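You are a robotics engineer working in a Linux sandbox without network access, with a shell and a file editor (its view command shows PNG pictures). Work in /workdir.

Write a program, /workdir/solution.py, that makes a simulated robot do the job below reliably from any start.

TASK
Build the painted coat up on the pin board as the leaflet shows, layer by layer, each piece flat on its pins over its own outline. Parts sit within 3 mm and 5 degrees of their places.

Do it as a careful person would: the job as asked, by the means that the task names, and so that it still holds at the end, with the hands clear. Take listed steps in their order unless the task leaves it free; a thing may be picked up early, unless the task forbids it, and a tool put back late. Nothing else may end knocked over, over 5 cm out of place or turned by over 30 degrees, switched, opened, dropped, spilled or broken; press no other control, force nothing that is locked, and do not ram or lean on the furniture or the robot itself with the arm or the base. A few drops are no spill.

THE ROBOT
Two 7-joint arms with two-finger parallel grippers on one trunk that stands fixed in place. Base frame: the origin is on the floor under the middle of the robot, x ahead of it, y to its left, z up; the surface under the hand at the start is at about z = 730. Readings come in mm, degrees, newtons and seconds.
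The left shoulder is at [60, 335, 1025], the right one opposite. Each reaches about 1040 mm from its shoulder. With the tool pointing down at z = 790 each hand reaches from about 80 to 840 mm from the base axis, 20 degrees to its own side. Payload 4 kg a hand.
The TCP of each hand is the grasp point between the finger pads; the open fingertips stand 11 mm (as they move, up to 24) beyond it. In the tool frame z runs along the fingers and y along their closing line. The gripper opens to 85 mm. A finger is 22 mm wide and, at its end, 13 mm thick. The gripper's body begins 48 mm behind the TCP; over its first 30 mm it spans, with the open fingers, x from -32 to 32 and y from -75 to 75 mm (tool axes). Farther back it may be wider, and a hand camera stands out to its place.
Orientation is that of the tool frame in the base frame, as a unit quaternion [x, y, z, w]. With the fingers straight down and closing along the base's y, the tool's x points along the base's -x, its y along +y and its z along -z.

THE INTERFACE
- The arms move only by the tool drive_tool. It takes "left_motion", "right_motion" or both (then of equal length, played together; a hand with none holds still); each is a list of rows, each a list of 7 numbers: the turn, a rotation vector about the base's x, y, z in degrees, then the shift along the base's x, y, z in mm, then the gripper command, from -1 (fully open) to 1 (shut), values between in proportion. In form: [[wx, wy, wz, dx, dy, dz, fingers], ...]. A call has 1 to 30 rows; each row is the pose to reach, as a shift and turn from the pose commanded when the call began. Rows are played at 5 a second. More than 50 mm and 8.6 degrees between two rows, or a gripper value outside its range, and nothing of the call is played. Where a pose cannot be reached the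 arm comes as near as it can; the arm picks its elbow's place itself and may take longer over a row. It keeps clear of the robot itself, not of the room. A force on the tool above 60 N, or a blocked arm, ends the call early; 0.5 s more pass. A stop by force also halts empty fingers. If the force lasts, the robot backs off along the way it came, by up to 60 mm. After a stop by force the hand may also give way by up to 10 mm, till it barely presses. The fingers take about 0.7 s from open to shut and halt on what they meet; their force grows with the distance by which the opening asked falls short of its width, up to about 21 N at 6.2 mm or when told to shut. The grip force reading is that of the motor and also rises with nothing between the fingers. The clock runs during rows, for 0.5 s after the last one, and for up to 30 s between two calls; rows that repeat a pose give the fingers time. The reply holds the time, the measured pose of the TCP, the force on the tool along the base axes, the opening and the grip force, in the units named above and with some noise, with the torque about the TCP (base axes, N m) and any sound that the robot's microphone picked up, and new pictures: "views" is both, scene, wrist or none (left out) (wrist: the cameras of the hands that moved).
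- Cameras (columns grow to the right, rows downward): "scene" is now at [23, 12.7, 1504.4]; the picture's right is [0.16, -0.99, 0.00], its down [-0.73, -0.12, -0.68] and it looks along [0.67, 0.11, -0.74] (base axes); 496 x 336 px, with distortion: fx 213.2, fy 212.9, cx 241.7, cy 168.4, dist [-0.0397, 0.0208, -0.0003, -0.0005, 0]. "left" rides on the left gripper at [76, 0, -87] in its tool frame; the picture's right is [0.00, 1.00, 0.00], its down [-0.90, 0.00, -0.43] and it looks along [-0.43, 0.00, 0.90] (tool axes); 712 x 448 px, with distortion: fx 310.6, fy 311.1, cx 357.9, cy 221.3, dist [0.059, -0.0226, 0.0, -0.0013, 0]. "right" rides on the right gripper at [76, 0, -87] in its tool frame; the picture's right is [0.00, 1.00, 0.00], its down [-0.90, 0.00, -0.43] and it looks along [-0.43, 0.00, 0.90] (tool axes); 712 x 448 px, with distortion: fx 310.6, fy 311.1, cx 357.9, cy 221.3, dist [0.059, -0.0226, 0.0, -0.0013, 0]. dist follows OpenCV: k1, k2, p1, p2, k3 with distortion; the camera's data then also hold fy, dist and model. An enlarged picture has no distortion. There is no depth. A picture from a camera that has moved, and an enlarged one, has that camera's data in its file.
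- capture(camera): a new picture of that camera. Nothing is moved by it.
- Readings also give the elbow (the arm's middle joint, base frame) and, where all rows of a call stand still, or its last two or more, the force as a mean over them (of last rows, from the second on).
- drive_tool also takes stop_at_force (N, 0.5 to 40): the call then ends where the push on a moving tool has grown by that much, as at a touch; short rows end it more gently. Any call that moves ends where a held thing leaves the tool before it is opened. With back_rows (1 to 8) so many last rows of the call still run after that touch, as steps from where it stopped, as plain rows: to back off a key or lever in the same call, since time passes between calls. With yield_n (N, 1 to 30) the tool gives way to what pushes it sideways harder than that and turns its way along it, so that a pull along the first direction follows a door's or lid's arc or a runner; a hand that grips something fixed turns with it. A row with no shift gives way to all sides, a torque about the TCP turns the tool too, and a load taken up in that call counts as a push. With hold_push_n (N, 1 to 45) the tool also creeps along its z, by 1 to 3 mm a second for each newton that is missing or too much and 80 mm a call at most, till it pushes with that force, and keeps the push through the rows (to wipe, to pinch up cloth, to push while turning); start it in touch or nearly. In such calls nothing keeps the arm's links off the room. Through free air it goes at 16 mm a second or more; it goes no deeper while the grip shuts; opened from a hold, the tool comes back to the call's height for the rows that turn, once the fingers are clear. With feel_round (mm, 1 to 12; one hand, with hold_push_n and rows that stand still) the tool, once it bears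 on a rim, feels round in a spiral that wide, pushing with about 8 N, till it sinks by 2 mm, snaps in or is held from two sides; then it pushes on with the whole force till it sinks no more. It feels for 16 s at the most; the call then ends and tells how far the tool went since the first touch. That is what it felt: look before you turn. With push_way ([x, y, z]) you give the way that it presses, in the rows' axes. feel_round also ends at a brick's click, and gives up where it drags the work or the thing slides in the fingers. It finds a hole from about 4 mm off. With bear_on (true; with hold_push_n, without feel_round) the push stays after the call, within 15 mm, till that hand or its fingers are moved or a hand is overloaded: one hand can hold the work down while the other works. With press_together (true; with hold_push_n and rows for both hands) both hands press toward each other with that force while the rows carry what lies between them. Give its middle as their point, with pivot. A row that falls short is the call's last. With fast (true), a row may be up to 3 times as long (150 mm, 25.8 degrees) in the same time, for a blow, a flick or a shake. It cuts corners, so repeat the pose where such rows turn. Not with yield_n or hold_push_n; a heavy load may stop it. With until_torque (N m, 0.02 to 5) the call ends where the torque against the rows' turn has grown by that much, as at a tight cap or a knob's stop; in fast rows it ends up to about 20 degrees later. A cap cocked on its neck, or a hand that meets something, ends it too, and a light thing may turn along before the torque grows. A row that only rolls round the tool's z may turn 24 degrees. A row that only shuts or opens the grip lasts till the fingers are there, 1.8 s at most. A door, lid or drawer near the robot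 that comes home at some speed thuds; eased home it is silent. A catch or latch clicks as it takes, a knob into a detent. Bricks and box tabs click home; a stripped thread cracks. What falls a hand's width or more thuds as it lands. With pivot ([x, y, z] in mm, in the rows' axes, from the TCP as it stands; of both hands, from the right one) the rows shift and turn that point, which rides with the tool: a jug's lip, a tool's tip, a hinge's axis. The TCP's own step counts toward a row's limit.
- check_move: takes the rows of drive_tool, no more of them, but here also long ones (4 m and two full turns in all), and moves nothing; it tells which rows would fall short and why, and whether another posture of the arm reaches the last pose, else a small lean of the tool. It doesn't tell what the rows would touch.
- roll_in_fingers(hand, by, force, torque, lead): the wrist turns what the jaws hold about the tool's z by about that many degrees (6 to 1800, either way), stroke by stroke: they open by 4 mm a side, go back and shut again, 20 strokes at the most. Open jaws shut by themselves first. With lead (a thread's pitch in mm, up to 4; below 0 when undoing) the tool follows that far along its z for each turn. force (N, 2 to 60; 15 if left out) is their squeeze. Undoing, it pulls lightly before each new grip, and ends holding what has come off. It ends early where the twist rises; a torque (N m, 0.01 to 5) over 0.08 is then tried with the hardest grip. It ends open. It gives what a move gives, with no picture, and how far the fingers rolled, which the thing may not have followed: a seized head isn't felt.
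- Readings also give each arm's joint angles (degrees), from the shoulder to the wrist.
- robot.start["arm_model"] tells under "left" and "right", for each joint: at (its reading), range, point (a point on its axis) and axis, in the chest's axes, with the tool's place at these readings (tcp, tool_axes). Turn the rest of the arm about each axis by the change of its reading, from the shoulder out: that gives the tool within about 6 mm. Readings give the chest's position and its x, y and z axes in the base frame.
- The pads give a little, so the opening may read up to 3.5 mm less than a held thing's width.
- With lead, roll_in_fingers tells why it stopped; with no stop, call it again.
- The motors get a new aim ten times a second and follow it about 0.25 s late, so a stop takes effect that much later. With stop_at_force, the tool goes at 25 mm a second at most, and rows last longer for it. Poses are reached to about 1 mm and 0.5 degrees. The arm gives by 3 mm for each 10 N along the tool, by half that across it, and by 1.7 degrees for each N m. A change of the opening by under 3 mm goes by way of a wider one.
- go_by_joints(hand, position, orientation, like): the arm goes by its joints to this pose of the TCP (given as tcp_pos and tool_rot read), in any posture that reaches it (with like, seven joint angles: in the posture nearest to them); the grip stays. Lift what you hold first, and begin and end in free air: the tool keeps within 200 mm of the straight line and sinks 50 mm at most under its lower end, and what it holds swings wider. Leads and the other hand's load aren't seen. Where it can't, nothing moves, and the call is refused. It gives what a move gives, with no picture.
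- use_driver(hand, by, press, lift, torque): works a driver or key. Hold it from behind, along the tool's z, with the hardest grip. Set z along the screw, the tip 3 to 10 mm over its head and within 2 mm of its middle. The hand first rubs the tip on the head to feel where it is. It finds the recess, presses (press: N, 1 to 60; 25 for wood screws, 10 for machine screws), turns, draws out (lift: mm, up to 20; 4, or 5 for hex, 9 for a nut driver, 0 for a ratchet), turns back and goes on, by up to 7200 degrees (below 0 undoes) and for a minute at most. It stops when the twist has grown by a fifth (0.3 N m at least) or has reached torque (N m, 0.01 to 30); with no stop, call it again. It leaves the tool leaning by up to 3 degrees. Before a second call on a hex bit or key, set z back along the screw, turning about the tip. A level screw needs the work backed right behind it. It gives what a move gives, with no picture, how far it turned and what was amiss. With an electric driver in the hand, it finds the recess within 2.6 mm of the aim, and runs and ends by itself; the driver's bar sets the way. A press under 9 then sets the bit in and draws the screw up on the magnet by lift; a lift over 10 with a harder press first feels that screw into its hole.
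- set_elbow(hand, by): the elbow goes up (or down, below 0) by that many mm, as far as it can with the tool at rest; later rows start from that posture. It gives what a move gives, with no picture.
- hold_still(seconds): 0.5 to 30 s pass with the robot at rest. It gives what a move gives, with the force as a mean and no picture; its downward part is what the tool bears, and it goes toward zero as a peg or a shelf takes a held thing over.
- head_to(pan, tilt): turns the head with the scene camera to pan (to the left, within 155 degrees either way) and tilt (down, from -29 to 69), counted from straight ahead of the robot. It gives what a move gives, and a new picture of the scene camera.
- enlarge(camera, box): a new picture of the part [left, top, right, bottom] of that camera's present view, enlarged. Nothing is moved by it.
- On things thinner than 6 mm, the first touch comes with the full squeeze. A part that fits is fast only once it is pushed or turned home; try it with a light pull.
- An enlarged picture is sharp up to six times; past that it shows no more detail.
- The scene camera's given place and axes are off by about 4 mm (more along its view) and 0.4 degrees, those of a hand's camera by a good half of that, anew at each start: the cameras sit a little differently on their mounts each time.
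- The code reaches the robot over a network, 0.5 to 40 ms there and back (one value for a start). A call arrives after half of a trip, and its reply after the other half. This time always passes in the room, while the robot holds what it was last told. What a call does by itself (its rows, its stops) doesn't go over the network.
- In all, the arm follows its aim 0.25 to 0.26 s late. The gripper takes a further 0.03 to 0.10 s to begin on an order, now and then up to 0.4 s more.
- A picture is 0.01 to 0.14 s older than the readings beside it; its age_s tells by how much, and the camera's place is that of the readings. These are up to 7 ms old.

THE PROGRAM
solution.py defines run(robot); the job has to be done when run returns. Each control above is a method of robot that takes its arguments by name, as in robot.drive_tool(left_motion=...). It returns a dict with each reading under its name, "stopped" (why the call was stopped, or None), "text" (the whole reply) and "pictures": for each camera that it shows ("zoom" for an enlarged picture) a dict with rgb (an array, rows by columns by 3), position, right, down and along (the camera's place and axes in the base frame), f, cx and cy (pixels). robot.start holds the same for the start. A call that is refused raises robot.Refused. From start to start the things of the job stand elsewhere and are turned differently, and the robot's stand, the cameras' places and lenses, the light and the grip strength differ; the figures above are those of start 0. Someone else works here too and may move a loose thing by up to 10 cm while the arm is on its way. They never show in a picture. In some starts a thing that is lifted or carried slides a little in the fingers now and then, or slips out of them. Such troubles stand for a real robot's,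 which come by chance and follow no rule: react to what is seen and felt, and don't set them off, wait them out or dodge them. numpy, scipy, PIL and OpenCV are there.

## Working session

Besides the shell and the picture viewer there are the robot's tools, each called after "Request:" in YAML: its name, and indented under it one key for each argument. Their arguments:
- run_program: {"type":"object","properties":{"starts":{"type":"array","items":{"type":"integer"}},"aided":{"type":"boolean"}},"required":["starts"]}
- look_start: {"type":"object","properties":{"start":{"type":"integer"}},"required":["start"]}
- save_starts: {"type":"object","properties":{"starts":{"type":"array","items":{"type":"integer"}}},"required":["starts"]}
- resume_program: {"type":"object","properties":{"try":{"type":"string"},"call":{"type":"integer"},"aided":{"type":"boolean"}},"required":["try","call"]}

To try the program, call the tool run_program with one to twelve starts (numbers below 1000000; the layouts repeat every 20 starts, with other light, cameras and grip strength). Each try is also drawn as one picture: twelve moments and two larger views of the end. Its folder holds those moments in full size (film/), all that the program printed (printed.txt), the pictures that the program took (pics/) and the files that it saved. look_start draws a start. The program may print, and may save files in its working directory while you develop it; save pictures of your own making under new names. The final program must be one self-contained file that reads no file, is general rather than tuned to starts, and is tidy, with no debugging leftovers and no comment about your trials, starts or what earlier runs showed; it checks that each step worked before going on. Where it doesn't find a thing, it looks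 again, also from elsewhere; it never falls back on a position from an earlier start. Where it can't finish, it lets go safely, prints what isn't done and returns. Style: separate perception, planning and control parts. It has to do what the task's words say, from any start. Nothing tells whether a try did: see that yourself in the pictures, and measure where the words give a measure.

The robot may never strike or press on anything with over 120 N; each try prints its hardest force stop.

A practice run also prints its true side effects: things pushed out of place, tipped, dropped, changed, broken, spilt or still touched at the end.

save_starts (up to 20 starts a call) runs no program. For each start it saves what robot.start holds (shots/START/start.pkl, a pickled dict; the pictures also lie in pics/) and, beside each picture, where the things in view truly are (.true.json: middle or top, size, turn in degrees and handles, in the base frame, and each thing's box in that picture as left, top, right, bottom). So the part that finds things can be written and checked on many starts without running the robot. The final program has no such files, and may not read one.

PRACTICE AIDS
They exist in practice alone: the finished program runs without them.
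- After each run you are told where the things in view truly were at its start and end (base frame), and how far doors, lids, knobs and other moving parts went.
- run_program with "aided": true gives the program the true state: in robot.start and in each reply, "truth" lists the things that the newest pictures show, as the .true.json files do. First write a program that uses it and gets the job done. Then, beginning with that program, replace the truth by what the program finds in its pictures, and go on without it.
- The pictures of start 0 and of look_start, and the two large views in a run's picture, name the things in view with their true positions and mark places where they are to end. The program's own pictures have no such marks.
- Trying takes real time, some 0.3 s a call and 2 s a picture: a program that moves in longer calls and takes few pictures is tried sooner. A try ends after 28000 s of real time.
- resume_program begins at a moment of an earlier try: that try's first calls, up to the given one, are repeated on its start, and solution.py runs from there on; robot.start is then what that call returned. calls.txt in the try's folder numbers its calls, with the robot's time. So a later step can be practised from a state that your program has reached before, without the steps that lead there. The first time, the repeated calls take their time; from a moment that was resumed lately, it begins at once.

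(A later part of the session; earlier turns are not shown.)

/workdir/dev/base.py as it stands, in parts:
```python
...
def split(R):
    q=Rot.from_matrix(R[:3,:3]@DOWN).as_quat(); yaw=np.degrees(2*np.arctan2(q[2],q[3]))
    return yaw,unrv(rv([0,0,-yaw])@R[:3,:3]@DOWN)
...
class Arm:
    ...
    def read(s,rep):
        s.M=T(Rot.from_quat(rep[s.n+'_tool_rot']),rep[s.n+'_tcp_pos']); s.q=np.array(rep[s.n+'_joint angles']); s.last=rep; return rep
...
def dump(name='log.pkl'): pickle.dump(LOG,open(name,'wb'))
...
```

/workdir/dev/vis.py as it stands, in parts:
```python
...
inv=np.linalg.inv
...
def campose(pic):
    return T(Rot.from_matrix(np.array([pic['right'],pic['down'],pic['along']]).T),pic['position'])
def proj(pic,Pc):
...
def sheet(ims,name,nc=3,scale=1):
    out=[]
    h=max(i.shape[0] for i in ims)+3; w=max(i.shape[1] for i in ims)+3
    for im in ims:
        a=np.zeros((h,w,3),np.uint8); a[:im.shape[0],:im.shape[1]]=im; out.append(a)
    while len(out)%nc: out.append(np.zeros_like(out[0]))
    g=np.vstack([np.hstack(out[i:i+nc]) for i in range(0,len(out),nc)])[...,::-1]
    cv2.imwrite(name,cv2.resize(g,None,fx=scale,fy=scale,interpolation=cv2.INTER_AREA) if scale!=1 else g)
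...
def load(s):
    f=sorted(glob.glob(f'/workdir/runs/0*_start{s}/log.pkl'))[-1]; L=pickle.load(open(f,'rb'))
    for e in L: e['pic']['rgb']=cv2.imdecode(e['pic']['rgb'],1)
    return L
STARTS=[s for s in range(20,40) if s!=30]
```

```bash
mkdir -p /workdir/src; cd /workdir/src; cat > 1_head.py <<'E'
"""Builds the painted coat on the pin board, layer by layer.

Sections: the kit, geometry, perception, planning, control. Lengths are in mm
and angles in degrees; a pose is a 4 x 4 matrix.
"""
from collections import namedtuple

import cv2
import numpy as np
from numpy.linalg import inv, norm
from scipy.spatial.transform import Rotation

# ----------------------------------------------------------------------------
# The kit, as the leaflet and the print on the board show it.
# Board frame: origin in the middle of the top face, y toward the collar.
# ----------------------------------------------------------------------------

TABLE_HEIGHT = 730.0
MAT_SIZE = (700.0, 340.0, 8.0)
BOARD_SIZE = (155.8, 209.9, 12.0)
BOARD_MIDDLE = (0.25, 0.1)
LEAFLET_SIZE, LEAFLET_LEAN = (420.0, 297.0), 27.0
THICKNESS, HOLE_RADIUS, PIN_RADIUS = 9.0, 2.45, 2.0

# x, y and height of each pin.
PINS = np.array([
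    (1.29, 90.82, 29), (14.21, 90.83, 29), (-53.28, 57.07, 11), (47.96, 55.91, 11),
    (-53.33, -19.41, 11), (54.71, -16.09, 11), (-13.93, 45.81, 29), (17.01, 44.14, 29),
    (-13.95, 25.0, 38), (13.64, 24.99, 38), (-18.46, 8.69, 38), (-5.5, 8.67, 38),
    (-26.27, -80.24, 29), (19.81, -75.73, 29)])

# Name, layer, paint, pins and outline of each piece, in the order of building.
KIT = [
    ("left sleeve", 1, "green", (2, 4), [
        (-31.8, 88.8), (-44.2, 85.4), (-56.6, 75.4), (-64.1, 60.6), (-63.4, 37.8),
        (-58.0, 19.8), (-66.4, -1.5), (-67.0, -28.5), (-54.5, -42.1), (-37.5, -45.5),
        (-21.7, -41.0), (-23.8, 21.0), (-19.4, 43.4), (-18.2, 84.3)]),
    ("right sleeve", 1, "green", (3, 5), [
        (34.4, 84.2), (20.8, 80.8), (23.4, 39.2), (20.8, -38.7), (36.9, -42.1), (53.6, -41.0),
        (67.2, -27.3), (66.7, 2.6), (57.1, 28.9), (59.2, 43.5), (54.9, 64.7), (45.7, 78.6)]),
    ("underlayer", 2, "green", (0, 1, 6, 7, 8, 9, 10, 11, 12, 13), [
        (-4.8, 97.7), (-6.2, 88.7), (-25.2, 87.5), (-25.6, 70.0), (-20.9, 43.3), (-23.5, 21.2),
        (-29.4, -13.5), (-34.7, -88.2), (-33.4, -90.2), (30.0, -90.1), (31.3, -88.1),
        (26.8, -14.6), (21.0, 19.6), (22.6, 43.5), (27.2, 65.8), (28.4, 83.0), (20.5, 86.3),
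        (19.8, 97.6)]),
    ("bodice", 3, "red", (6, 7), [
        (-16.2, 63.4), (-27.7, 58.3), (-47.4, 36.8), (-32.7, 18.1), (-24.4, 33.2), (23.2, 33.3),
        (25.3, 36.3), (33.1, 21.2), (44.9, 31.1), (33.5, 51.5), (24.5, 60.5), (15.8, 58.0),
        (6.4, 50.4), (-6.2, 61.8)]),
    ("collar", 3, "violet", (0, 1), [
        (-6.1, 98.8), (-6.2, 84.0), (7.5, 76.0), (22.3, 85.1), (21.0, 98.8)]),
    ("chestnut skirt panel", 3, "red", (8, 10, 11, 12), [
        (-22.4, 31.3), (-23.6, 20.2), (-29.8, 8.8), (-37.3, -12.2), (-42.5, -34.1),
        (-45.8, -64.2), (-48.4, -98.4), (-16.0, -97.9), (-12.1, -71.7), (-3.9, -29.9),
        (0.2, 6.1), (-0.5, 31.2)]),
    ("brown skirt panel", 3, "red", (9, 13), [
        (1.7, 31.6), (3.8, -23.1), (6.8, -97.2), (41.2, -98.2), (38.3, -58.4), (31.8, -6.7),
        (26.5, 8.2), (21.1, 19.8), (21.5, 31.7)]),
    ("belt", 4, "cream", (8, 9), [
        (-23.6, 31.8), (-23.6, 18.2), (0.0, 17.6), (23.3, 18.2), (22.7, 32.4), (-1.1, 30.7)]),
    ("belt ties", 4, "cream", (10, 11), [
        (-24.1, 15.5), (-26.2, -68.5), (-17.6, -65.6), (-14.8, 1.8), (-8.0, 1.8), (-7.7, -47.9),
        (0.6, -43.8), (0.8, 15.5)]),
]

# Colours as (log R/G, log B/G, log G), counted from the colour of the mat.
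COLOURS = [
    ("green", (-0.08, -0.40, -0.20)), ("green", (-0.12, -0.21, -0.20)),
    ("red", (0.53, -0.25, -0.50)), ("red", (0.35, -0.15, -0.62)),
    ("violet", (0.20, 0.21, -0.40)), ("cream", (0.04, -0.22, 0.42)),
    ("wood", (0.14, -0.27, 0.05)), ("other", (0.20, -0.35, -0.70)),
    ("mat", (0.0, 0.0, 0.0)), ("table", (0.04, -0.08, 0.20)),
    ("other", (0.02, -0.04, -0.70)), ("other", (0.01, -0.03, 0.47)),
]

# Weights on log R, G, B that are higher on a surface than on what lies around it.
CONTRASTS = {
    "green": (-2.0, 3.0, -1.0), "red": (2.0, -3.0, 1.0), "violet": (0.5, -2.5, 2.0),
    "cream": (-0.7, 2.1, -0.7), "wood": (1.0, 1.5, -2.0), "white": (0.0, 0.0, 1.0),
    "mat": (-3.0, 0.0, 3.0),
}


# ----------------------------------------------------------------------------
# Geometry
# ----------------------------------------------------------------------------

def shift(x=0.0, y=0.0, z=0.0):
    pose = np.eye(4)
    pose[:3, 3] = x, y, z
    return pose


def turn(x=0.0, y=0.0, z=0.0):
    """The pose that turns by this rotation vector."""
    pose = np.eye(4)
    pose[:3, :3] = cv2.Rodrigues(np.radians([x, y, z]))[0]
    return pose


def frame(x_axis, y_axis, z_axis, origin):
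    pose = shift(*origin)
    pose[:3, :3] = Rotation.from_matrix(np.array([x_axis, y_axis, z_axis]).T).as_matrix()
    return pose


def at(pose, origin):
    """The same orientation at another place."""
    return shift(*(np.asarray(origin) - pose[:3, 3])) @ pose


def apply(pose, points):
    return np.asarray(points) @ pose[:3, :3].T + pose[:3, 3]


def rotation_vector(pose):
    return Rotation.from_matrix(pose[:3, :3]).as_rotvec(degrees=True)


def difference(pose, start):
    """Shift and turn, about the parent's axes, that lead from start to pose."""
    return np.r_[pose[:3, 3] - start[:3, 3], rotation_vector(pose @ inv(start))]


def nudged(pose, step):
    return at(turn(*step[3:]) @ pose, pose[:3, 3] + step[:3])


def wrap(angle):
    return (angle + 180.0) % 360.0 - 180.0


def heading(pose):
    return np.degrees(np.arctan2(pose[1, 0] - pose[0, 1], pose[0, 0] + pose[1, 1]))


def tilt(pose):
    return np.degrees(np.arccos(np.clip(pose[2, 2], -1.0, 1.0)))


def levelled(pose):
    return at(turn(z=heading(pose)), pose[:3, 3])


def raised(points, z=0.0):
    """Points of a plane as points in space."""
    points = np.asarray(points, float)
    return np.concatenate([points, np.full(points.shape[:-1] + (1,), z)], axis=-1)


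def rectangle(width, height):
    return np.array([(-1, -1), (1, -1), (1, 1), (-1, 1)]) * [width / 2, height / 2]


def grid(*axes):
    return np.stack(np.meshgrid(*axes, indexing="ij"), axis=-1).reshape(-1, len(axes))


def sides(polygon):
    """Start, direction, outward normal and length of each side."""
    for start, end in zip(polygon, np.roll(polygon, -1, axis=0)):
        length = norm(end - start)
        along = (end - start) / length
        yield start, along, np.array([along[1], -along[0]]), length


def rim(polygon, spacing, trim=0.0):
    """Points along a polygon's sides, with their outward normals."""
    points, normals = [], []
    for start, along, normal, length in sides(polygon):
        if length > 2.5 * trim:
            steps = np.linspace(trim, length - trim, max(2, int(length / spacing) + 1))
            points.append(start + steps[:, None] * along)
            normals.append(np.tile(normal, (len(steps), 1)))
    return np.concatenate(points), np.concatenate(normals)


def depth_inside(polygon, points):
    """How far each point lies inside a polygon (below 0: outside)."""
    contour = np.asarray(polygon, np.float32)
    return np.array([cv2.pointPolygonTest(contour, (float(p[0]), float(p[1])), True)
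                     for p in points])


def fill(image, polygon, value):
    cv2.fillPoly(image, [np.round(np.clip(polygon, -1e4, 1e4) * 16).astype(np.int32)],
                 value, shift=4)


class Outline:
    """Edge points of a flat face; their normals point away from the named contrast."""

    def __init__(self, contrast, *rims, wall=0.0):
        self.contrast, self.wall = contrast, wall
        self.points = raised(np.concatenate([points for points, _ in rims]))
        self.normals = raised(np.concatenate([normals for _, normals in rims]))


class Piece:
    """A piece of the coat; its frame lies in the middle of its painted face."""

    def __init__(self, name, layer, paint, pins, outline):
        self.name, self.layer, self.paint = name, layer, paint
        moments = cv2.moments(np.array(outline, np.float32))
        middle = np.array([moments["m10"], moments["m01"]]) / moments["m00"]
        self.polygon = np.array(outline) - middle
        self.holes = PINS[list(pins), :2] - middle
        self.pin_heights = PINS[list(pins), 2]
        self.place = shift(*middle, layer * THICKNESS)
        self.radius = norm(self.polygon, axis=1).max()
        self.corners = np.r_[raised(self.polygon), raised(self.polygon, -THICKNESS)]
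        angles = np.linspace(0.0, 2 * np.pi, 16, endpoint=False)
        circle = np.c_[np.cos(angles), np.sin(angles)]
        edge = rim(self.polygon, np.clip(self.radius / 35, 0.8, 2.0), trim=1.0)
        holes = [(hole + HOLE_RADIUS * circle, -circle) for hole in self.holes]
        self.outline = Outline(paint, edge, *holes)
        cells = grid(*[np.arange(-self.radius, self.radius, 3.0)] * 2)
        cells = np.r_[cells[depth_inside(self.polygon, cells) > 0], rim(self.polygon, 3.0)[0]]
        self.underside = raised(cells, -THICKNESS)


PIECES = [Piece(*entry) for entry in KIT]
BOARD = rectangle(*BOARD_SIZE[:2]) + BOARD_MIDDLE
MAT = rectangle(*MAT_SIZE[:2])
PRINTS = [piece.polygon + piece.place[:2, 3] for piece in PIECES]


def board_outline():
    """The edges of the board's white: its rim and the rim of the printed coat."""
    rims = [rim(BOARD, 3.0, trim=3.0)]
    for polygon in PRINTS:
        points, normals = rim(polygon, 2.0, trim=1.0)
        bare = np.max([depth_inside(p, points + 2 * normals) for p in PRINTS], axis=0) < -1.5
        rims.append((points[bare], -normals[bare]))
    return Outline("white", *rims)


BOARD_OUTLINE = board_outline()
MAT_OUTLINE = Outline("mat", rim(MAT, 6.0, trim=6.0), wall=MAT_SIZE[2])

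E
cat > 2_see.py <<'E'

# ----------------------------------------------------------------------------
# Perception
# ----------------------------------------------------------------------------

Fit = namedtuple("Fit", "pose quality seen")
Match = namedtuple("Match", "score pose")


def camera_pose(picture):
    return frame(picture["right"], picture["down"], picture["along"], picture["position"])


class View:
    """A picture, the pose of its camera and a mask of what is hidden in it."""

    def __init__(self, picture, pose, tint=(0.0, 0.0, 0.0)):
        self.pose = pose
        self.logs = np.log(picture["rgb"].astype(np.float32) + 4.0) - np.float32(tint)
        self.focal = np.array([picture["f"], picture.get("fy", picture["f"])])
        self.centre = np.array([picture["cx"], picture["cy"]])
        self.distortion = picture.get("dist")
        self.hidden = np.zeros(self.logs.shape[:2], np.uint8)
        self.contrasts = {}

    def pixels(self, points):
        """Where points of the base frame lie in the picture."""
        local = apply(inv(self.pose), points)
        plane = np.clip(local[..., :2] / np.maximum(local[..., 2:], 1.0), -2.0, 2.0)
        if self.distortion is not None:
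            k1, k2, p1, p2 = self.distortion[:4]
            x, y = plane[..., 0], plane[..., 1]
            r2 = np.minimum(x * x + y * y, 2.2)
            plane = plane * (1 + k1 * r2 + k2 * r2 * r2)[..., None] + np.stack(
                [2 * p1 * x * y + p2 * (r2 + 2 * x * x), p1 * (r2 + 2 * y * y) + 2 * p2 * x * y],
                axis=-1)
        return plane * self.focal + self.centre

    def sample(self, image, points):
        """Values of an image at a table of points; NaN where they aren't seen."""
        pixels = self.pixels(points).astype(np.float32)
        values = cv2.remap(image, pixels, None, cv2.INTER_LINEAR, borderMode=cv2.BORDER_REPLICATE)
        values[cv2.remap(self.hidden, pixels, None, cv2.INTER_NEAREST, borderValue=1) > 0] = np.nan
        return values

    def contrast(self, name):
        if name not in self.contrasts:
            image = self.logs @ np.float32(CONTRASTS[name])
            self.contrasts[name] = cv2.GaussianBlur(image, (0, 0), 0.7)
        return self.contrasts[name]

    def hide(self, corners):
        """Marks what a convex body covers."""
        fill(self.hidden, cv2.convexHull(self.pixels(corners).astype(np.float32))[:, 0], 1)

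    def hide_piece(self, piece, pose):
        top, bottom = np.split(self.pixels(apply(pose, piece.corners)), 2)
        cover = np.zeros_like(self.hidden)
        for share in np.linspace(0.0, 1.0, 12):
            fill(cover, top + share * (bottom - top), 1)
        self.hidden |= cv2.dilate(cover, np.ones((5, 5), np.uint8))


def colour_shares(logs):
    """For each kind of surface, how surely each pixel shows it."""
    red, green, blue = np.moveaxis(logs, -1, 0)
    colour = np.stack([red - green, blue - green, green], axis=-1)
    spread = np.float32([0.05, 0.06, 0.25])
    misfit = np.array([(((colour - np.float32(c)) / spread) ** 2).sum(-1) for _, c in COLOURS])
    weights = np.exp(-0.5 * (misfit - misfit.min(axis=0)))
    weights = np.nan_to_num(weights / weights.sum(axis=0))
    return {kind: sum(w for w, (k, _) in zip(weights, COLOURS) if k == kind)
            for kind in dict(COLOURS)}


class Chart:
    """What some views show of a plane, redrawn to scale."""

    def __init__(self, views, plane, size, cell):
        self.plane, self.cell = plane, cell
        self.corner = -np.array(size) / 2
        xs, ys = (np.arange(-length / 2, length / 2, cell) for length in size)
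        points = apply(plane, raised(np.stack(np.meshgrid(xs, ys), axis=-1)))
        layers = np.array([view.sample(view.logs, points) for view in views])
        count = np.isfinite(layers).sum(axis=0).astype(np.float32)
        self.seen = count[..., 0] > 0
        self.logs = np.nansum(layers, axis=0) / np.where(count > 0, count, np.nan)
        self.shares = colour_shares(self.logs)

    def stamp(self, polygons, angle, radius):
        """Polygons, turned by an angle, on a square of the chart's scale."""
        half = int(np.ceil(radius / self.cell))
        fine = np.zeros((3 * (2 * half + 1),) * 2, np.float32)
        for polygon in polygons:
            turned = polygon @ turn(z=angle)[:2, :2].T
            fill(fine, 3 * (turned / self.cell + half) + 1, 1.0)
        return cv2.resize(fine, None, fx=1 / 3, fy=1 / 3, interpolation=cv2.INTER_AREA)

    def search(self, image, pattern, step, apart=15.0, count=4):
        """The best poses for pattern(angle), a kernel that is run over the image."""
        best = np.full(image.shape, -np.inf, np.float32)
        angles = np.zeros(image.shape)
        for angle in np.arange(0.0, 360.0, step):
            score = cv2.filter2D(image, -1, pattern(angle), borderType=cv2.BORDER_CONSTANT)
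            angles[score > best] = angle
            best = np.maximum(best, score)
        matches = []
        for _ in range(count):
            row, column = np.unravel_index(best.argmax(), best.shape)
            spot = shift(*(self.corner + self.cell * np.array([column, row])))
            matches.append(Match(float(best[row, column]),
                                 self.plane @ spot @ turn(z=angles[row, column])))
            cv2.circle(best, (int(column), int(row)), int(apart / self.cell), -1e6, -1)
        return matches

    def find(self, polygon, kind, ring=6.0):
        """Patches of one kind of surface that have this shape; a score of 1 is perfect."""
        radius = norm(polygon, axis=1).max()
        disc = cv2.getStructuringElement(cv2.MORPH_ELLIPSE, (2 * int(ring / self.cell) + 1,) * 2)

        def pattern(angle):
            inside = self.stamp([polygon], angle, radius + ring)
            return (2 * inside - cv2.dilate(inside, disc)) / inside.sum()

        return self.search(self.shares[kind], pattern, np.clip(300 / radius, 4.0, 10.0),
                           apart=max(15.0, radius / 2))


def edge_profiles(view, outline, pose, offsets):
    """The fall of contrast across each edge point, at these offsets along its normal."""
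    points = outline.points.copy()
    facing = ((apply(inv(pose), view.pose[:3, 3]) - points) * outline.normals).sum(axis=1) > 0
    points[facing, 2] -= outline.wall
    along = np.cross([0.0, 0.0, 1.0], outline.normals)[:, None]
    lines = points[:, None] + offsets[None, :, None] * outline.normals[:, None]
    image = view.contrast(outline.contrast)
    values = np.mean([view.sample(image, apply(pose, lines + side * along))
                      for side in (-0.5, 0.0, 0.5)], axis=0)
    return points, values


def find_edges(view, outline, pose, span):
    """Looks within span of each edge point for the step down from the outline's contrast.

    Gives the points, the offset of each step, its height and whether the place is in view.
    """
    pixel = norm(pose[:3, 3] - view.pose[:3, 3]) / view.focal[0]
    step = max(span / 12, pixel / 4)
    reach, width = max(3, round(span / step)), max(2, round(max(span / 3, 2 * pixel) / step))
    offsets = step * np.arange(-reach - 2 * width, reach + 2 * width + 1)
    points, values = edge_profiles(view, outline, pose, offsets)
    seen = np.isfinite(values).all(axis=1)
    taps = np.arange(-2 * width, 2 * width + 1)
    kernel = -taps * np.exp(-(taps / width) ** 2)
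    kernel /= kernel[kernel > 0].sum()
    windows = np.lib.stride_tricks.sliding_window_view(np.nan_to_num(values), len(taps), axis=1)
    fall = windows @ kernel
    near = 1.0 - 0.4 * np.linspace(-1.0, 1.0, fall.shape[1]) ** 2
    peak = np.clip((np.minimum(fall, 0.3) * near + 0.2 * fall).argmax(axis=1), 1, 2 * reach - 1)
    rows = np.arange(len(fall))
    for _ in range(width):
        rise = np.argmax([fall[rows, peak + k] for k in (-1, 0, 1)], axis=0) - 1
        peak = np.clip(peak + rise, 1, 2 * reach - 1)
    before, top, after = (fall[rows, peak + k] for k in (-1, 0, 1))
    fraction = 0.5 * (before - after) / np.minimum(before - 2 * top + after, -1e-9)
    height = np.where(seen & (top >= np.maximum(before, after)), top, 0.0)
    return points, (peak - reach + np.clip(fraction, -1, 1)) * step, height, seen


def edge_equations(view, outline, pose, span):
    """Linear equations that put the outline on the edges which a view shows.

    The unknowns are a step of the pose, a step of the camera in its own frame
    and a swelling of the outline.
    """
    points, offset, height, seen = find_edges(view, outline, pose, span)
    model, normals = apply(pose, points), outline.normals @ pose[:3, :3].T
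    rays = model - view.pose[:3, 3]
    planes = np.cross(np.cross(pose[:3, 2], normals), rays + offset[:, None] * normals)
    planes /= norm(planes, axis=1, keepdims=True)
    axes = view.pose[:3, :3]
    slopes = np.c_[planes, np.radians(np.cross(model - pose[:3, 3], planes)),
                   -planes @ axes, -np.radians(np.cross(rays, planes)) @ axes,
                   (planes * normals).sum(axis=1)]
    return slopes, (planes * rays).sum(axis=1), np.clip(height / 0.15 - 0.2, 0.0, 1.0), seen


def fit_outline(views, outline, pose, spans, slack, anchor=None, camera_slack=1e-4):
    """Fits an outline's pose to the views, searching ever nearer to it.

    slack tells how far each part of the pose may be expected from the anchor.
    With camera_slack the cameras' poses are improved too, by one common step.
    """
    anchor = pose if anchor is None else anchor
    stiffness = 1.0 / np.r_[slack, np.broadcast_to(camera_slack, 6), 0.15] ** 2
    camera, swelling = np.zeros(6), 0.0
    for span in spans:
        slopes, misses, trust, seen = map(np.concatenate, zip(
            *[edge_equations(view, outline, pose, span) for view in views]))
        state = np.r_[difference(pose, anchor), camera, swelling]
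        step = np.r_[np.zeros(12), swelling]
        misses = misses + 0.0
        for scale in (span / 2, span / 4, span / 5, span / 6):
            weights = trust / (1 + ((misses + slopes @ step) / scale) ** 2) / (0.3 * span) ** 2
            step = -np.linalg.solve(
                slopes.T @ (weights[:, None] * slopes) + np.diag(stiffness),
                slopes.T @ (weights * misses) + stiffness * np.r_[state[:12], 0.0])
        pose, camera, swelling = nudged(pose, step[:6]), camera + step[6:12], step[12]
        if np.any(np.asarray(camera_slack) > 1e-4):
            for view in views:
                view.pose = view.pose @ nudged(np.eye(4), step[6:12])
    agreement = trust * np.exp(-0.5 * ((misses + slopes @ step) / (0.3 * spans[-1])) ** 2)
    return Fit(pose, agreement.sum() / max(seen.sum(), 1), seen.mean())
E
cd ../dev; cat > ld.py <<'E'
import sys,glob,pickle,time,os
for f in sorted(glob.glob('/workdir/src/[0-9]_*.py')): exec(compile(open(f).read(),f,'exec'))
np.set_printoptions(precision=2,suppress=True,linewidth=220)
from vis import sheet,load,STARTS
TN=dict(zip(['left olive sleeve','right olive sleeve','olive underlayer','chestnut bodice','violet collar','chestnut checked skirt panel','brown checked skirt panel','cream belt','cream belt ties'],PIECES))
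def tpose(t):
    p=TN[t['name']]; c=(p.polygon.min(0)+p.polygon.max(0))/2
    return shift(*t['centre'])@turn(z=t['yaw'])@shift(-c[0],-c[1],4.5)
def toolpose(e):
    M=shift(*e['p']); M[:3,:3]=Rotation.from_quat(e['q']).as_matrix(); return M
MOUNT0=frame((0,1,0),(-0.902,0,-0.4317),(-0.4317,0,0.902),(75.6,0,-87))
def draw(view,rgb,items):
    im=rgb.copy()
    for o,pose,col in items:
        for u in view.pixels(apply(pose,o.points)):
            if abs(u).max()<5000: cv2.circle(im,(int(round(u[0]*4)),int(round(u[1]*4))),4,col,-1,cv2.LINE_AA,2)
    return im
E
cat > t5.py <<'E'
from ld import *
out={}
for s in STARTS:
    L=load(s); tr={t['name']:t for t in L[0]['truth']}; B=shift(*tr['pin board']['centre'][:2],750)@turn(z=-90)
    for h in('left','right'):
        es=[e for e in L if e['tag']=='board' and e['hand']==h]
        b=np.array([(toolpose(e)@MOUNT0)[:3,3]-e['pic']['position'] for e in es])
        vs=[View(e['pic'],shift(*b[0])@camera_pose(e['pic'])) for e in es]; p0=vs[0].pose; t0=time.time()
        f=fit_outline(vs,BOARD_OUTLINE,nudged(B,np.array([5,-5,0,0,0,1.])),(12,8,5,3,2,1.2,1,1),[10,10,5,.5,.5,3],camera_slack=[3,3,4,.4,.4,.4])
        X=inv(p0)@vs[0].pose; dt=time.time()-t0
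        ind=[difference(fit_outline([v],BOARD_OUTLINE,f.pose,(1,1),[5,5,.01,.01,.01,3]).pose,f.pose)[[0,1,5]] for v in vs]
        ring=apply(f.pose,raised(rim(rectangle(180,235),5)[0],-12))[None]
        tint=np.nanmedian(np.concatenate([v.sample(v.logs,ring)[0] for v in vs]),0)
        out[s,h]=(b[0],X,f.pose,tint)
        print(s,h[0],'b',b[0],b.std(0).max().round(2),'X',difference(X,np.eye(4)),'B',difference(f.pose,B),'q %.2f %.2f'%f[1:],abs(np.array(ind)).max(0))
pickle.dump(out,open('cal.pkl','wb')); print(dt)
E
python t5.py
```

```text
20 l b [-0.88 -0.68 -0.06] 0.23 X [-0.49 -0.47  1.43 -0.17  0.1  -0.01] B [-0.1   0.2  -0.65 -0.07 -0.06  0.17] q 0.89 0.99 [0.02 0.08 0.01]
20 r b [-0.13  0.34 -0.03] 0.18 X [ 1.61  0.46 -2.57  0.05 -0.19  0.38] B [-0.24  0.41 -0.83 -0.   -0.   -0.33] q 0.89 0.99 [0.03 0.01 0.03]
21 l b [-0.71 -0.03 -0.1 ] 0.2 X [-0.07  1.15  3.56  0.04 -0.14 -0.21] B [-0.09  0.5  -0.21 -0.12 -0.09 -0.19] q 0.86 0.99 [0.09 0.21 0.03]
21 r b [0.37 0.36 0.07] 0.38 X [ 0.6  -2.36  1.29 -0.4  -0.16  0.78] B [ 0.06  0.19  0.44 -0.05 -0.05 -0.98] q 0.86 0.99 [0.1  0.13 0.05]
22 l b [ 0.95  1.07 -0.55] 0.2 X [ 1.77  0.9   2.57 -0.02 -0.06  0.02] B [-0.35  0.57 -1.21 -0.05 -0.05  0.25] q 0.87 0.99 [0.12 0.05 0.02]
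22 r b [ 0.05 -0.35 -0.28] 0.16 X [ 0.25  0.19  4.21 -0.14  0.38 -1.  ] B [-0.32  0.16 -0.54 -0.11 -0.13  0.81] q 0.87 0.97 [0.13 0.08 0.05]
23 l b [-0.27  1.53 -0.23] 0.23 X [-0.22 -1.16  0.25  0.03 -0.3   0.76] B [-0.23  0.47 -0.1   0.05 -0.15 -0.69] q 0.86 0.99 [0.16 0.12 0.03]
23 r b [ 0.43 -0.07  0.39] 0.19 X [-0.41 -0.37 -5.05 -0.16  0.09 -0.07] B [ 0.06  0.48  0.17 -0.07 -0.08  0.12] q 0.88 0.99 [0.06 0.05 0.02]
24 l b [-1.39 -1.17 -0.2 ] 0.14 X [ 0.75 -0.1  -2.42  0.04 -0.09  0.23] B [-0.39  0.05 -0.45 -0.11 -0.1  -0.2 ] q 0.89 0.99 [0.05 0.1  0.02]
24 r b [0.03 0.75 0.31] 0.29 X [-0.41  2.97 -0.83 -0.11  0.23 -0.13] B [ 0.02  0.62 -0.69 -0.14 -0.05  0.38] q 0.88 0.99 [0.03 0.07 0.03]
25 l b [-0.81 -0.7  -0.43] 0.16 X [ 3.36  0.15 -2.76 -0.17 -0.04  0.01] B [-0.15  0.31  0.37 -0.13 -0.1  -0.03] q 0.86 0.99 [0.1  0.13 0.01]
25 r b [-0.16  0.25 -0.12] 0.19 X [-1.93 -0.23 -1.93 -0.05  0.25 -0.95] B [-0.21  0.09 -0.57 -0.16 -0.18  0.93] q 0.87 0.99 [0.1  0.07 0.03]
26 l b [-1.03 -0.29 -0.57] 0.21 X [-1.32  0.07 -5.79  0.13 -0.14 -0.18] B [-0.5   0.61 -0.81 -0.06 -0.01  0.53] q 0.87 0.99 [0.05 0.13 0.02]
26 r b [-0.06  0.19 -0.12] 0.1 X [ 0.41 -1.43  1.23 -0.1  -0.15  0.74] B [-0.46  0.3  -0.35  0.1   0.12 -0.53] q 0.87 1.00 [0.09 0.04 0.02]
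27 l b [ 0.6   0.94 -0.45] 0.24 X [ 0.89 -3.46 -5.96 -0.19  0.18 -0.03] B [-0.57  0.26 -0.75 -0.22 -0.03  0.29] q 0.87 0.99 [0.19 0.03 0.02]
27 r b [ 0.26 -0.2   0.03] 0.27 X [ 2.86  0.83  2.23 -0.11  0.1   0.21] B [-0.05  0.23 -0.86 -0.06  0.11 -0.05] q 0.85 0.98 [0.07 0.12 0.24]
28 l b [ 1.3  -0.09 -0.06] 0.18 X [ 2.15 -1.91  3.47 -0.28 -0.43  0.87] B [-0.18  0.22 -0.11 -0.1  -0.08 -0.68] q 0.89 0.99 [0.12 0.05 0.02]
28 r b [-0.09 -0.09  0.17] 0.17 X [-0.04 -0.36  1.86 -0.03 -0.41  0.44] B [-0.26  0.2  -0.07 -0.02  0.03 -0.62] q 0.85 0.99 [0.19 0.11 0.04]
29 l b [ 1.06  0.41 -0.33] 0.28 X [ 2.04 -0.07 -3.55 -0.22 -0.13 -0.07] B [-0.22  0.35 -0.32 -0.01 -0.1   0.  ] q 0.87 0.99 [0.06 0.11 0.01]
29 r b [ 0.48 -0.46  0.23] 0.29 X [ 0.58  0.83 -0.32  0.1   0.18  0.18] B [ 0.18  0.16  0.1   0.03 -0.01 -0.03] q 0.87 1.00 [0.03 0.1  0.04]
31 l b [-0.97  0.49 -0.32] 0.25 X [ 0.85  0.09 -4.08  0.2   0.08 -0.61] B [-0.01  0.18 -0.33 -0.07  0.02  0.49] q 0.89 0.99 [0.07 0.06 0.04]
31 r b [0.3  0.02 0.3 ] 0.14 X [ 1.17 -2.43 -6.88 -0.08  0.06 -0.26] B [-0.18  0.18 -0.13 -0.01 -0.03  0.01] q 0.87 0.99 [0.06 0.1  0.03]
32 l b [ 1.52  0.18 -0.13] 0.21 X [-0.11  0.61  0.65 -0.08 -0.31 -0.08] B [-0.35  0.4   0.45 -0.1  -0.12  0.11] q 0.86 0.99 [0.14 0.14 0.02]
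32 r b [ 0.15 -0.29  0.29] 0.22 X [ 0.31 -0.79  0.25 -0.08  0.2  -0.43] B [ 0.15  0.33 -0.21 -0.04 -0.08  0.37] q 0.88 0.99 [0.08 0.08 0.02]
33 l b [-1.28 -1.08 -0.33] 0.28 X [-1.19 -1.72  2.46 -0.07 -0.13  0.46] B [-0.48 -0.28 -0.12 -0.14 -0.1  -0.49] q 0.85 0.99 [0.21 0.07 0.03]
33 r b [ 0.1   0.24 -0.11] 0.25 X [-1.95 -0.11 -0.78  0.07  0.26  0.23] B [-0.33 -0.1  -0.59 -0.02  0.03 -0.12] q 0.88 0.99 [0.07 0.09 0.04]
34 l b [-0.58 -0.87 -0.27] 0.14 X [ 0.24  0.51  3.44  0.04 -0.09  0.24] B [-0.08 -0.15 -0.35 -0.13 -0.09 -0.34] q 0.89 0.99 [0.04 0.1  0.03]
34 r b [-0.06  0.02  0.13] 0.17 X [ 0.72 -0.7  -0.55 -0.19  0.02  0.44] B [-0.25 -0.24  0.13 -0.06 -0.01 -0.23] q 0.89 0.99 [0.05 0.03 0.02]
35 l b [ 1.25 -0.89 -0.22] 0.19 X [ 3.03 -0.9   1.44 -0.19 -0.09 -0.38] B [-0.33  0.2  -0.96 -0.1   0.03  0.34] q 0.89 0.99 [0.03 0.04 0.02]
35 r b [-0.14  0.08  0.18] 0.25 X [ 0.92 -0.66 -3.4  -0.29 -0.03 -0.22] B [-0.37  0.54 -0.2  -0.01  0.01  0.13] q 0.87 0.99 [0.18 0.04 0.02]
36 l b [ 0.27 -0.76 -0.23] 0.22 X [ 2.91 -2.47  0.41 -0.06 -0.13  0.7 ] B [-0.31  0.76 -0.05  0.03 -0.1  -0.76] q 0.87 0.99 [0.09 0.14 0.03]
36 r b [-0.29 -0.2   0.11] 0.18 X [ 2.65 -0.07  6.84 -0.31 -0.13  0.38] B [-0.4   0.03  0.37  0.01  0.01 -0.37] q 0.89 0.98 [0.06 0.01 0.03]
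37 l b [ 1.06  0.55 -0.27] 0.17 X [ 0.17 -2.13 -2.06 -0.02  0.04 -0.74] B [-0.04  0.19 -0.54 -0.14  0.01  0.76] q 0.88 1.00 [0.08 0.07 0.04]
37 r b [-0.14  0.02 -0.09] 0.18 X [ 1.32  1.38  2.17 -0.24 -0.07 -0.3 ] B [-0.47  0.22 -0.03 -0.09 -0.05  0.37] q 0.88 0.96 [0.2  0.04 0.02]
38 l b [-0.56 -1.44 -0.54] 0.18 X [-1.98  0.45  0.86 -0.18 -0.42  0.81] B [-0.23  0.54  0.01  0.05 -0.23 -1.01] q 0.85 0.99 [0.24 0.13 0.03]
38 r b [-0.31  0.37  0.03] 0.12 X [-0.21  0.51 -1.82  0.16  0.19  0.51] B [-0.23  0.44  0.18  0.07  0.02 -0.48] q 0.86 1.00 [0.23 0.08 0.06]
39 l b [ 0.13  1.04 -0.2 ] 0.18 X [-0.66  0.2  -0.56 -0.08 -0.1   0.42] B [ 0.03  0.38 -0.37  0.03 -0.17 -0.4 ] q 0.89 0.99 [0.11 0.04 0.04]
39 r b [0.12 0.22 0.07] 0.18 X [-1.19  0.81 -0.5  -0.15  0.35 -0.54] B [-0.12  0.68 -0.33  0.03 -0.11  0.41] q 0.87 0.99 [0.09 0.09 0.03]
0.7339475154876709
```

```bash
cd /workdir/dev; cat > t6.py <<'E'
from ld import *
for s in (21,22,25,38):
    L=load(s); tr={t['name']:t for t in L[0]['truth']}; B=shift(*tr['pin board']['centre'][:2],750)@turn(z=-90)
    for h in('left','right'):
        es=[e for e in L if e['tag']=='board' and e['hand']==h]
        al=[e for e in L if e.get('hand')==h]
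        d=np.array([difference(toolpose(e)@MOUNT0,camera_pose(e['pic'])) for e in al]); d2=np.array([difference(inv(toolpose(e))@camera_pose(e['pic']),MOUNT0) for e in al])
        print(s,h,d.mean(0),d.std(0),d2.mean(0),d2.std(0))
        for mode in (0,1):
            vs=[View(e['pic'],toolpose(e)@MOUNT0 if mode else shift(*d.mean(0)[:3])@camera_pose(e['pic'])) for e in es]; p0=vs[0].pose
            f=fit_outline(vs,BOARD_OUTLINE,nudged(B,np.array([5,-5,0,0,0,1.])),(12,8,5,3,2,1.2,1,1,1,1,1,1),[10,10,5,.5,.5,3],camera_slack=[3,3,4,.4,.4,.4])
            X=inv(p0)@vs[0].pose
            print('   ',mode,'X',difference(X,np.eye(4)),'B',difference(f.pose,B),'q %.3f %.2f'%f[1:])
E
python t6.py
```

```text
21 left [-0.86 -0.46 -0.21  0.08  0.09  0.07] [0.17 0.18 0.13 0.06 0.05 0.04] [ 0.44 -0.55 -0.19 -0.05  0.12  0.08] [0.61 0.39 0.16 0.05 0.05 0.04]
    0 X [-0.07  1.15  3.56  0.04 -0.14 -0.21] B [-0.23  0.07 -0.32 -0.12 -0.09 -0.19] q 0.856 0.99
    1 X [-0.83  0.5   3.48  0.01  0.16 -1.02] B [-0.4   0.34 -0.3  -0.16  0.03  0.73] q 0.875 0.99
21 right [0.05 0.14 0.12 0.09 0.06 0.05] [0.21 0.19 0.19 0.09 0.08 0.04] [ 0.09  0.06  0.13 -0.01  0.12  0.05] [0.15 0.26 0.19 0.06 0.08 0.04]
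    0 X [ 0.6  -2.36  1.29 -0.4  -0.16  0.78] B [-0.27 -0.03  0.49 -0.05 -0.05 -0.98] q 0.865 0.99
    1 X [-0.51 -2.24  1.74 -0.2   0.21 -0.24] B [-0.19  0.12  0.08 -0.07 -0.09  0.13] q 0.829 0.99
22 left [ 0.96  0.72 -0.29 -0.02  0.04 -0.02] [0.14 0.16 0.11 0.05 0.06 0.03] [-0.54  0.51 -0.31  0.01  0.07 -0.01] [0.68 0.68 0.09 0.05 0.03 0.03]
    0 X [ 1.77  0.9   2.57 -0.02 -0.06  0.02] B [-0.34  0.22 -0.95 -0.05 -0.05  0.25] q 0.872 0.99
    1 X [ 1.71  0.76  2.27  0.03 -0.05 -0.08] B [-0.17  0.1  -0.68 -0.11 -0.06  0.33] q 0.887 0.99
22 right [ 0.07 -0.25  0.07 -0.04  0.   -0.02] [0.19 0.15 0.2  0.08 0.09 0.03] [ 0.1  -0.04  0.08 -0.01  0.11 -0.02] [0.2  0.27 0.2  0.05 0.05 0.03]
    0 X [ 0.25  0.19  4.21 -0.14  0.38 -1.  ] B [-0.3   0.26 -0.19 -0.11 -0.13  0.81] q 0.875 0.97
    1 X [-0.17 -0.03  4.35 -0.05  0.55 -1.5 ] B [-0.15  0.17 -0.43 -0.18 -0.23  1.31] q 0.814 0.97
25 left [-1.13 -0.6  -0.31  0.07  0.06  0.  ] [0.16 0.16 0.09 0.06 0.06 0.05] [ 0.5  -0.73 -0.27 -0.03  0.11  0.01] [0.68 0.68 0.11 0.05 0.04 0.04]
    0 X [ 3.36  0.15 -2.76 -0.17 -0.04  0.01] B [-0.47  0.41  0.49 -0.13 -0.1  -0.03] q 0.862 0.99
    1 X [ 3.5   0.31 -1.91  0.02 -0.19  0.73] B [-0.32  0.25 -0.42 -0.06 -0.13 -0.76] q 0.874 0.99
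25 right [-0.14  0.29  0.23  0.06  0.07 -0.02] [0.15 0.2  0.17 0.07 0.06 0.05] [ 0.24  0.08  0.23 -0.    0.11 -0.02] [0.19 0.27 0.16 0.07 0.03 0.05]
    0 X [-1.93 -0.23 -1.93 -0.05  0.25 -0.95] B [-0.18  0.13 -0.22 -0.16 -0.18  0.93] q 0.875 0.99
    1 X [-1.39 -0.54 -2.98 -0.03  0.06 -0.23] B [-0.46  0.17  0.74  0.02 -0.05  0.2 ] q 0.874 0.99
38 left [-0.73 -1.36 -0.34 -0.02  0.05  0.16] [0.17 0.16 0.19 0.06 0.07 0.03] [ 0.16 -0.85 -0.36  0.03  0.09  0.16] [1.04 0.76 0.21 0.04 0.04 0.03]
    0 X [-1.98  0.45  0.86 -0.18 -0.42  0.81] B [-0.4   0.62  0.21  0.05 -0.23 -1.01] q 0.848 0.99
    1 X [-2.33 -0.11  0.97 -0.14 -0.27  0.18] B [-0.18  0.38 -0.06  0.01 -0.13 -0.21] q 0.884 0.99
38 right [-0.25  0.27  0.16 -0.05  0.03  0.12] [0.12 0.16 0.13 0.1  0.07 0.05] [0.08 0.12 0.17 0.01 0.11 0.12] [0.31 0.23 0.13 0.07 0.05 0.05]
    0 X [-0.21  0.51 -1.82  0.16  0.19  0.51] B [-0.18  0.33  0.31  0.07  0.02 -0.48] q 0.863 1.00
    1 X [-0.24  0.15 -1.43  0.21  0.18  0.53] B [-0.18  0.28 -0.24  0.02 -0.06 -0.35] q 0.860 1.00
```

```bash
cd /workdir/src; python - <<'E'
s=open('2_see.py').read()
s=s.replace("        misses = misses + 0.0\n","        spread = 0.3 * span * np.sqrt(max(seen.sum() / (INDEPENDENT_POINTS * len(views)), 1.0))\n")
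s=s.replace("/ scale) ** 2) / (0.3 * span) ** 2","/ scale) ** 2) / spread ** 2")
s=s.replace('Match = namedtuple("Match", "score pose")\n','''Match = namedtuple("Match", "score pose")

INDEPENDENT_POINTS = 80  # neighbouring edge points err together
FLAT = (10.0, 10.0, 0.01, 0.01, 0.01, 5.0)  # slack of a thing that can only slide and turn
''')
s+='''

def mat_tint(views, board):
    """The colour in which a camera shows the mat around the board."""
    ring = apply(board, raised(rim(BOARD * 1.2, 5.0)[0], -BOARD_SIZE[2]))[None]
    return np.nanmedian(np.concatenate([view.sample(view.logs, ring)[0] for view in views]), axis=0)


def find_board(views, around, size):
    """The white board with the printed coat, within a patch of a level plane."""
    chart = Chart(views, shift(*around), size, 4.0)
    light = np.where(chart.seen, chart.logs[..., 2], np.nanmedian(chart.logs[..., 2]))

    def pattern(angle):
        white = chart.stamp([BOARD], angle, 160.0) - chart.stamp(PRINTS, angle, 160.0)
        support = chart.stamp([BOARD * 1.2], angle, 160.0)
        return white / white.sum() - (support - white) / (support - white).sum()

    fits = [fit_outline(views, BOARD_OUTLINE, match.pose, (12, 8, 6, 5), FLAT)
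            for match in chart.search(light, pattern, 5.0, apart=60.0, count=3)]
    return max(fits, key=lambda fit: fit.quality * fit.seen)


def find_mat(views, board):
    chart = Chart(views, board @ shift(z=-BOARD_SIZE[2]), (1100.0, 700.0), 8.0)
    guess = chart.find(MAT, "mat", ring=40.0)[0].pose
    return fit_outline(views, MAT_OUTLINE, guess, (24, 16, 10, 6, 4), FLAT).pose


def find_leaflet(view, mat):
    """The foot of the leaflet behind the mat: x runs along it, y points to its back."""
    width, height = LEAFLET_SIZE
    points, normals = rim(rectangle(width, height) + (0.0, height / 2), 20.0, trim=10.0)
    lean = turn(x=90.0 - LEAFLET_LEAN)
    bands = [apply(lean, raised(points + offset * normals)) for offset in (-5.0, 7.0)]
    spots = raised(grid(np.arange(-250.0, 251.0, 6.0), np.arange(140.0, 340.0, 6.0)))
    facing = mat @ turn(z=0.0 if mat[0, 1] > 0 else 180.0) @ shift(z=-MAT_SIZE[2])
    best = Match(-np.inf, facing)
    for angle in np.arange(-24.0, 25.0, 2.0):
        inner, outer = (view.sample(view.contrast("white"),
                                    apply(facing, spots[:, None] + apply(turn(z=angle), band)))
                        for band in bands)
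        score = np.clip(np.nan_to_num(inner - outer), -0.15, 0.15).mean(axis=1)
        if score.max() > best.score:
            best = Match(score.max(), facing @ shift(*spots[score.argmax()]) @ turn(z=angle))
    return best.pose


def spot_pieces(chart, pieces, least=0.45):
    """Rough poses of the pieces that a chart shows painted side up, each on its own patch."""
    offers = [(match, piece) for piece in pieces
              for match in chart.find(piece.polygon, piece.paint) if match.score > least]
    found = {}
    for match, piece in sorted(offers, key=lambda offer: -offer[0].score):
        face = apply(match.pose, piece.underside[::4])
        taken = any(np.mean(depth_inside(other.polygon, apply(inv(found[other].pose), face)) > 0)
                    > 0.3 for other in found if other.paint == piece.paint)
        if piece not in found and not taken:
            found[piece] = match
    return found
'''
open('2_see.py','w').write(s)
E
cd ../dev; cat > t7.py <<'E'
from ld import *
ims=[];out={}
for s in STARTS:
    L=load(s); tr={t['name']:t for t in L[0]['truth']}; B=shift(*tr['pin board']['centre'][:2],750)@turn(z=-90)
    t0=time.time(); pic=L[0]['pic']; v=View(pic,camera_pose(pic)); f=find_board([v],(520,0,750),(800,1200))
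    tiles=[View(e['pic'],camera_pose(e['pic'])) for e in L[1:4]]
    f2=fit_outline(tiles[1:2],BOARD_OUTLINE,f.pose,(8,5,3),FLAT); tint=mat_tint(tiles[1:2],f2.pose)
    tiles=[View(e['pic'],camera_pose(e['pic']),tint) for e in L[1:4]]
    mat=find_mat(tiles,f2.pose); lf=find_leaflet(v,mat); t1=time.time()
    lt=tr.get('coat leaflet'); ld=difference(lf@shift(0,96.5,0),shift(*lt['centre'][:2],730)@turn(z=lt['yaw']))[[0,1,5]] if lt else None
    print(s,'B',difference(f2.pose,B)[[0,1,5]],'q %.2f %.2f'%(f.quality,f2.quality),'mat',(inv(f2.pose)@mat)[:2,3],round(wrap(2*heading(inv(f2.pose)@mat))/2,1),'leaf',ld)
    for t in tiles: t.hide(apply(f2.pose,np.r_[raised(BOARD),raised(BOARD,-12)])); t.hide(apply(lf@turn(x=63),raised(rectangle(430,307)+(0,148))))
    ch=Chart(tiles,mat@shift(z=9),(1100,560),1.5); found=spot_pieces(ch,PIECES,.2); row=''
    for n,p in TN.items():
        if p not in found: row+=' | %s NONE'%p.name; continue
        d=difference(found[p].pose,shift(*difference(f2.pose,B)[:3])@tpose(tr[n])); row+=' | %.2f %2.0f %3.0f'%(found[p].score,norm(d[:2]),d[5])
    print('     ',row,'%.1f %.1f'%(t1-t0,time.time()-t1)); out[s]=(f2.pose,mat,lf,tint,{p.name:m for p,m in found.items()})
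    if s in(37,32,34,25):
        sh=ch.shares; ims.append((255*np.clip(np.dstack([sh['red']+sh['cream']+sh['violet']*.5+.6*sh['wood'],sh['green']+sh['cream']+.4*sh['wood'],sh['violet']+sh['cream']+.4*sh['mat']])+.15*sh['table'][...,None],0,1)).astype(np.uint8))
        im=pic['rgb'].copy(); cv2.polylines(im,[v.pixels(apply(lf@turn(x=63),raised(rectangle(420,297)+(0,148.5)))).round().astype(np.int32),v.pixels(apply(B,[[-440,340,-700],[-440,340,0],[-440,340,500]])).round().astype(np.int32)],1,(255,0,0)); ims.append(im)
sheet([ims[i] for i in(0,2,4,6)],'a.png',2); sheet([ims[i] for i in(1,3,5,7)],'b.png',2); pickle.dump({k:(*v[:4],{n:tuple(m) for n,m in v[4].items()}) for k,v in out.items()},open('survey.pkl','wb'))
E
python t7.py
```

```text
20 B [279.56 489.97  -3.55] q 0.08 0.00 mat [-550. -350.] 0.0 leaf None
       | left sleeve NONE | right sleeve NONE | underlayer NONE | bodice NONE | collar NONE | chestnut skirt panel NONE | brown skirt panel NONE | belt NONE | belt ties NONE 4.8 18.9
21 B [332.88 534.28   0.88] q 0.18 0.00 mat [-550. -350.] 0.0 leaf [  4.41 800.61   2.88]
       | left sleeve NONE | right sleeve NONE | underlayer NONE | bodice NONE | collar NONE | chestnut skirt panel NONE | brown skirt panel NONE | belt NONE | belt ties NONE 3.9 18.3
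22 B [325.52 438.53   3.58] q 0.07 0.00 mat [ 206.86 -229.24] -3.9 leaf [29.45  4.68  3.72]
       | 0.96 548   0 | 0.83 555  -1 | 0.94 549   1 | 0.94 547   1 | 0.45 141 113 | 0.92 547   1 | 0.76 547   2 | belt NONE | belt ties NONE 4.0 17.7
23 B [-392.78  512.73   83.39] q 0.10 0.00 mat [-550. -350.] 0.0 leaf None
       | left sleeve NONE | right sleeve NONE | underlayer NONE | bodice NONE | collar NONE | chestnut skirt panel NONE | brown skirt panel NONE | belt NONE | belt ties NONE 3.1 18.5
24 B [-234.2  -381.89   89.68] q 0.11 0.37 mat [258.74  -2.48] -89.9 leaf [  21.79 -200.22    1.75]
       | left sleeve NONE | right sleeve NONE | 0.89 458  -0 | 0.81 457  -3 | 0.88 456   1 | 0.93 456   1 | 0.91 457   2 | 0.65 457  -1 | 0.60 456   2 5.0 16.3
25 B [-235.34  469.95   87.88] q 0.08 0.00 mat [-550. -350.] 0.0 leaf [-835.34  379.61   65.88]
       | left sleeve NONE | right sleeve NONE | underlayer NONE | bodice NONE | collar NONE | chestnut skirt panel NONE | brown skirt panel NONE | belt NONE | belt ties NONE 3.3 15.4
26 B [-239.1   409.78   86.29] q 0.11 0.00 mat [ 184.99 -183.9 ] -4.6 leaf [-358.36  494.67   94.7 ]
       | 0.69 473   0 | 0.94 473  -2 | 0.94 473   2 | bodice NONE | collar NONE | chestnut skirt panel NONE | brown skirt panel NONE | 0.24 472   3 | belt ties NONE 3.9 18.4
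27 B [328.37 535.14  -0.21] q 0.17 0.00 mat [-550. -350.] 0.0 leaf [ 31.46 782.34 -12.21]
       | left sleeve NONE | right sleeve NONE | underlayer NONE | bodice NONE | collar NONE | chestnut skirt panel NONE | brown skirt panel NONE | belt NONE | belt ties NONE 4.1 14.5
28 B [-231.59 -375.55   90.64] q 0.10 0.12 mat [239.29  -4.66] 89.6 leaf [ -16.54 -165.76    0.23]
       | left sleeve NONE | right sleeve NONE | 0.95 437   0 | 0.92 437  -1 | 0.87 435   6 | 0.91 436   2 | 0.73 432   1 | 0.61 436  -2 | 0.42 435  -7 3.6 16.7
29 B [435.93 438.38   3.48] q 0.11 0.00 mat [-550. -350.] 0.0 leaf [ -7.62 628.86  -0.52]
       | left sleeve NONE | right sleeve NONE | underlayer NONE | bodice NONE | collar NONE | chestnut skirt panel NONE | brown skirt panel NONE | belt NONE | belt ties NONE 4.0 16.9
31 B [-245.18 -400.91  179.77] q 0.08 0.00 mat [  56.54 -181.91] 0.7 leaf None
       | 0.48 360 -105 | right sleeve NONE | underlayer NONE | 0.90 475  -2 | 0.85 552   6 | 0.92 473   2 | 0.91 475  -1 | belt NONE | belt ties NONE 4.1 17.4
32 B [-246.13 -504.51  178.84] q 0.05 0.00 mat [-550. -350.] 0.0 leaf [   34.01 -1098.22   -36.16]
       | left sleeve NONE | right sleeve NONE | underlayer NONE | bodice NONE | collar NONE | chestnut skirt panel NONE | brown skirt panel NONE | belt NONE | belt ties NONE 3.3 19.4
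33 B [-158.58  591.21   -0.64] q 0.06 0.00 mat [-550. -350.] 0.0 leaf [-444.47  958.29  -10.64]
       | left sleeve NONE | right sleeve NONE | underlayer NONE | bodice NONE | collar NONE | chestnut skirt panel NONE | brown skirt panel NONE | belt NONE | belt ties NONE 4.6 21.7
34 B [-157.47  491.1    -5.05] q 0.12 0.00 mat [-550. -350.] 0.0 leaf [-389.99  775.55  -11.05]
       | left sleeve NONE | right sleeve NONE | underlayer NONE | bodice NONE | collar NONE | chestnut skirt panel NONE | brown skirt panel NONE | belt NONE | belt ties NONE 3.3 17.7
35 B [287.81 492.36  -1.78] q 0.14 0.00 mat [-550. -350.] 0.0 leaf None
       | left sleeve NONE | right sleeve NONE | underlayer NONE | bodice NONE | collar NONE | chestnut skirt panel NONE | brown skirt panel NONE | belt NONE | belt ties NONE 4.0 16.6
36 B [332.69 533.71   0.87] q 0.18 0.00 mat [-550. -350.] 0.0 leaf [  0.26 846.5    8.87]
       | left sleeve NONE | right sleeve NONE | underlayer NONE | bodice NONE | collar NONE | chestnut skirt panel NONE | brown skirt panel NONE | belt NONE | belt ties NONE 4.6 18.8
37 B [-176.17 -474.19   91.26] q 0.04 0.00 mat [-550. -350.] 0.0 leaf [-828.59 -974.68 -105.74]
       | left sleeve NONE | right sleeve NONE | underlayer NONE | bodice NONE | collar NONE | chestnut skirt panel NONE | brown skirt panel NONE | belt NONE | belt ties NONE 4.9 18.2
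38 B [-162.94  485.19   -1.69] q 0.08 0.00 mat [-550. -350.] 0.0 leaf [-470.75  854.1   -14.69]
       | left sleeve NONE | right sleeve NONE | underlayer NONE | bodice NONE | collar NONE | chestnut skirt panel NONE | brown skirt panel NONE | belt NONE | belt ties NONE 3.8 18.0
39 B [333.02 536.81   0.71] q 0.17 0.00 mat [-550. -350.] 0.0 leaf [-102.92  907.74   10.71]
       | left sleeve NONE | right sleeve NONE | underlayer NONE | bodice NONE | collar NONE | chestnut skirt panel NONE | brown skirt panel NONE | belt NONE | belt ties NONE 4.2 17.2/workdir/src/2_see.py:222: RuntimeWarning: All-NaN slice encountered
  return np.nanmedian(np.concatenate([view.sample(view.logs, ring)[0] for view in views]), axis=0)
```

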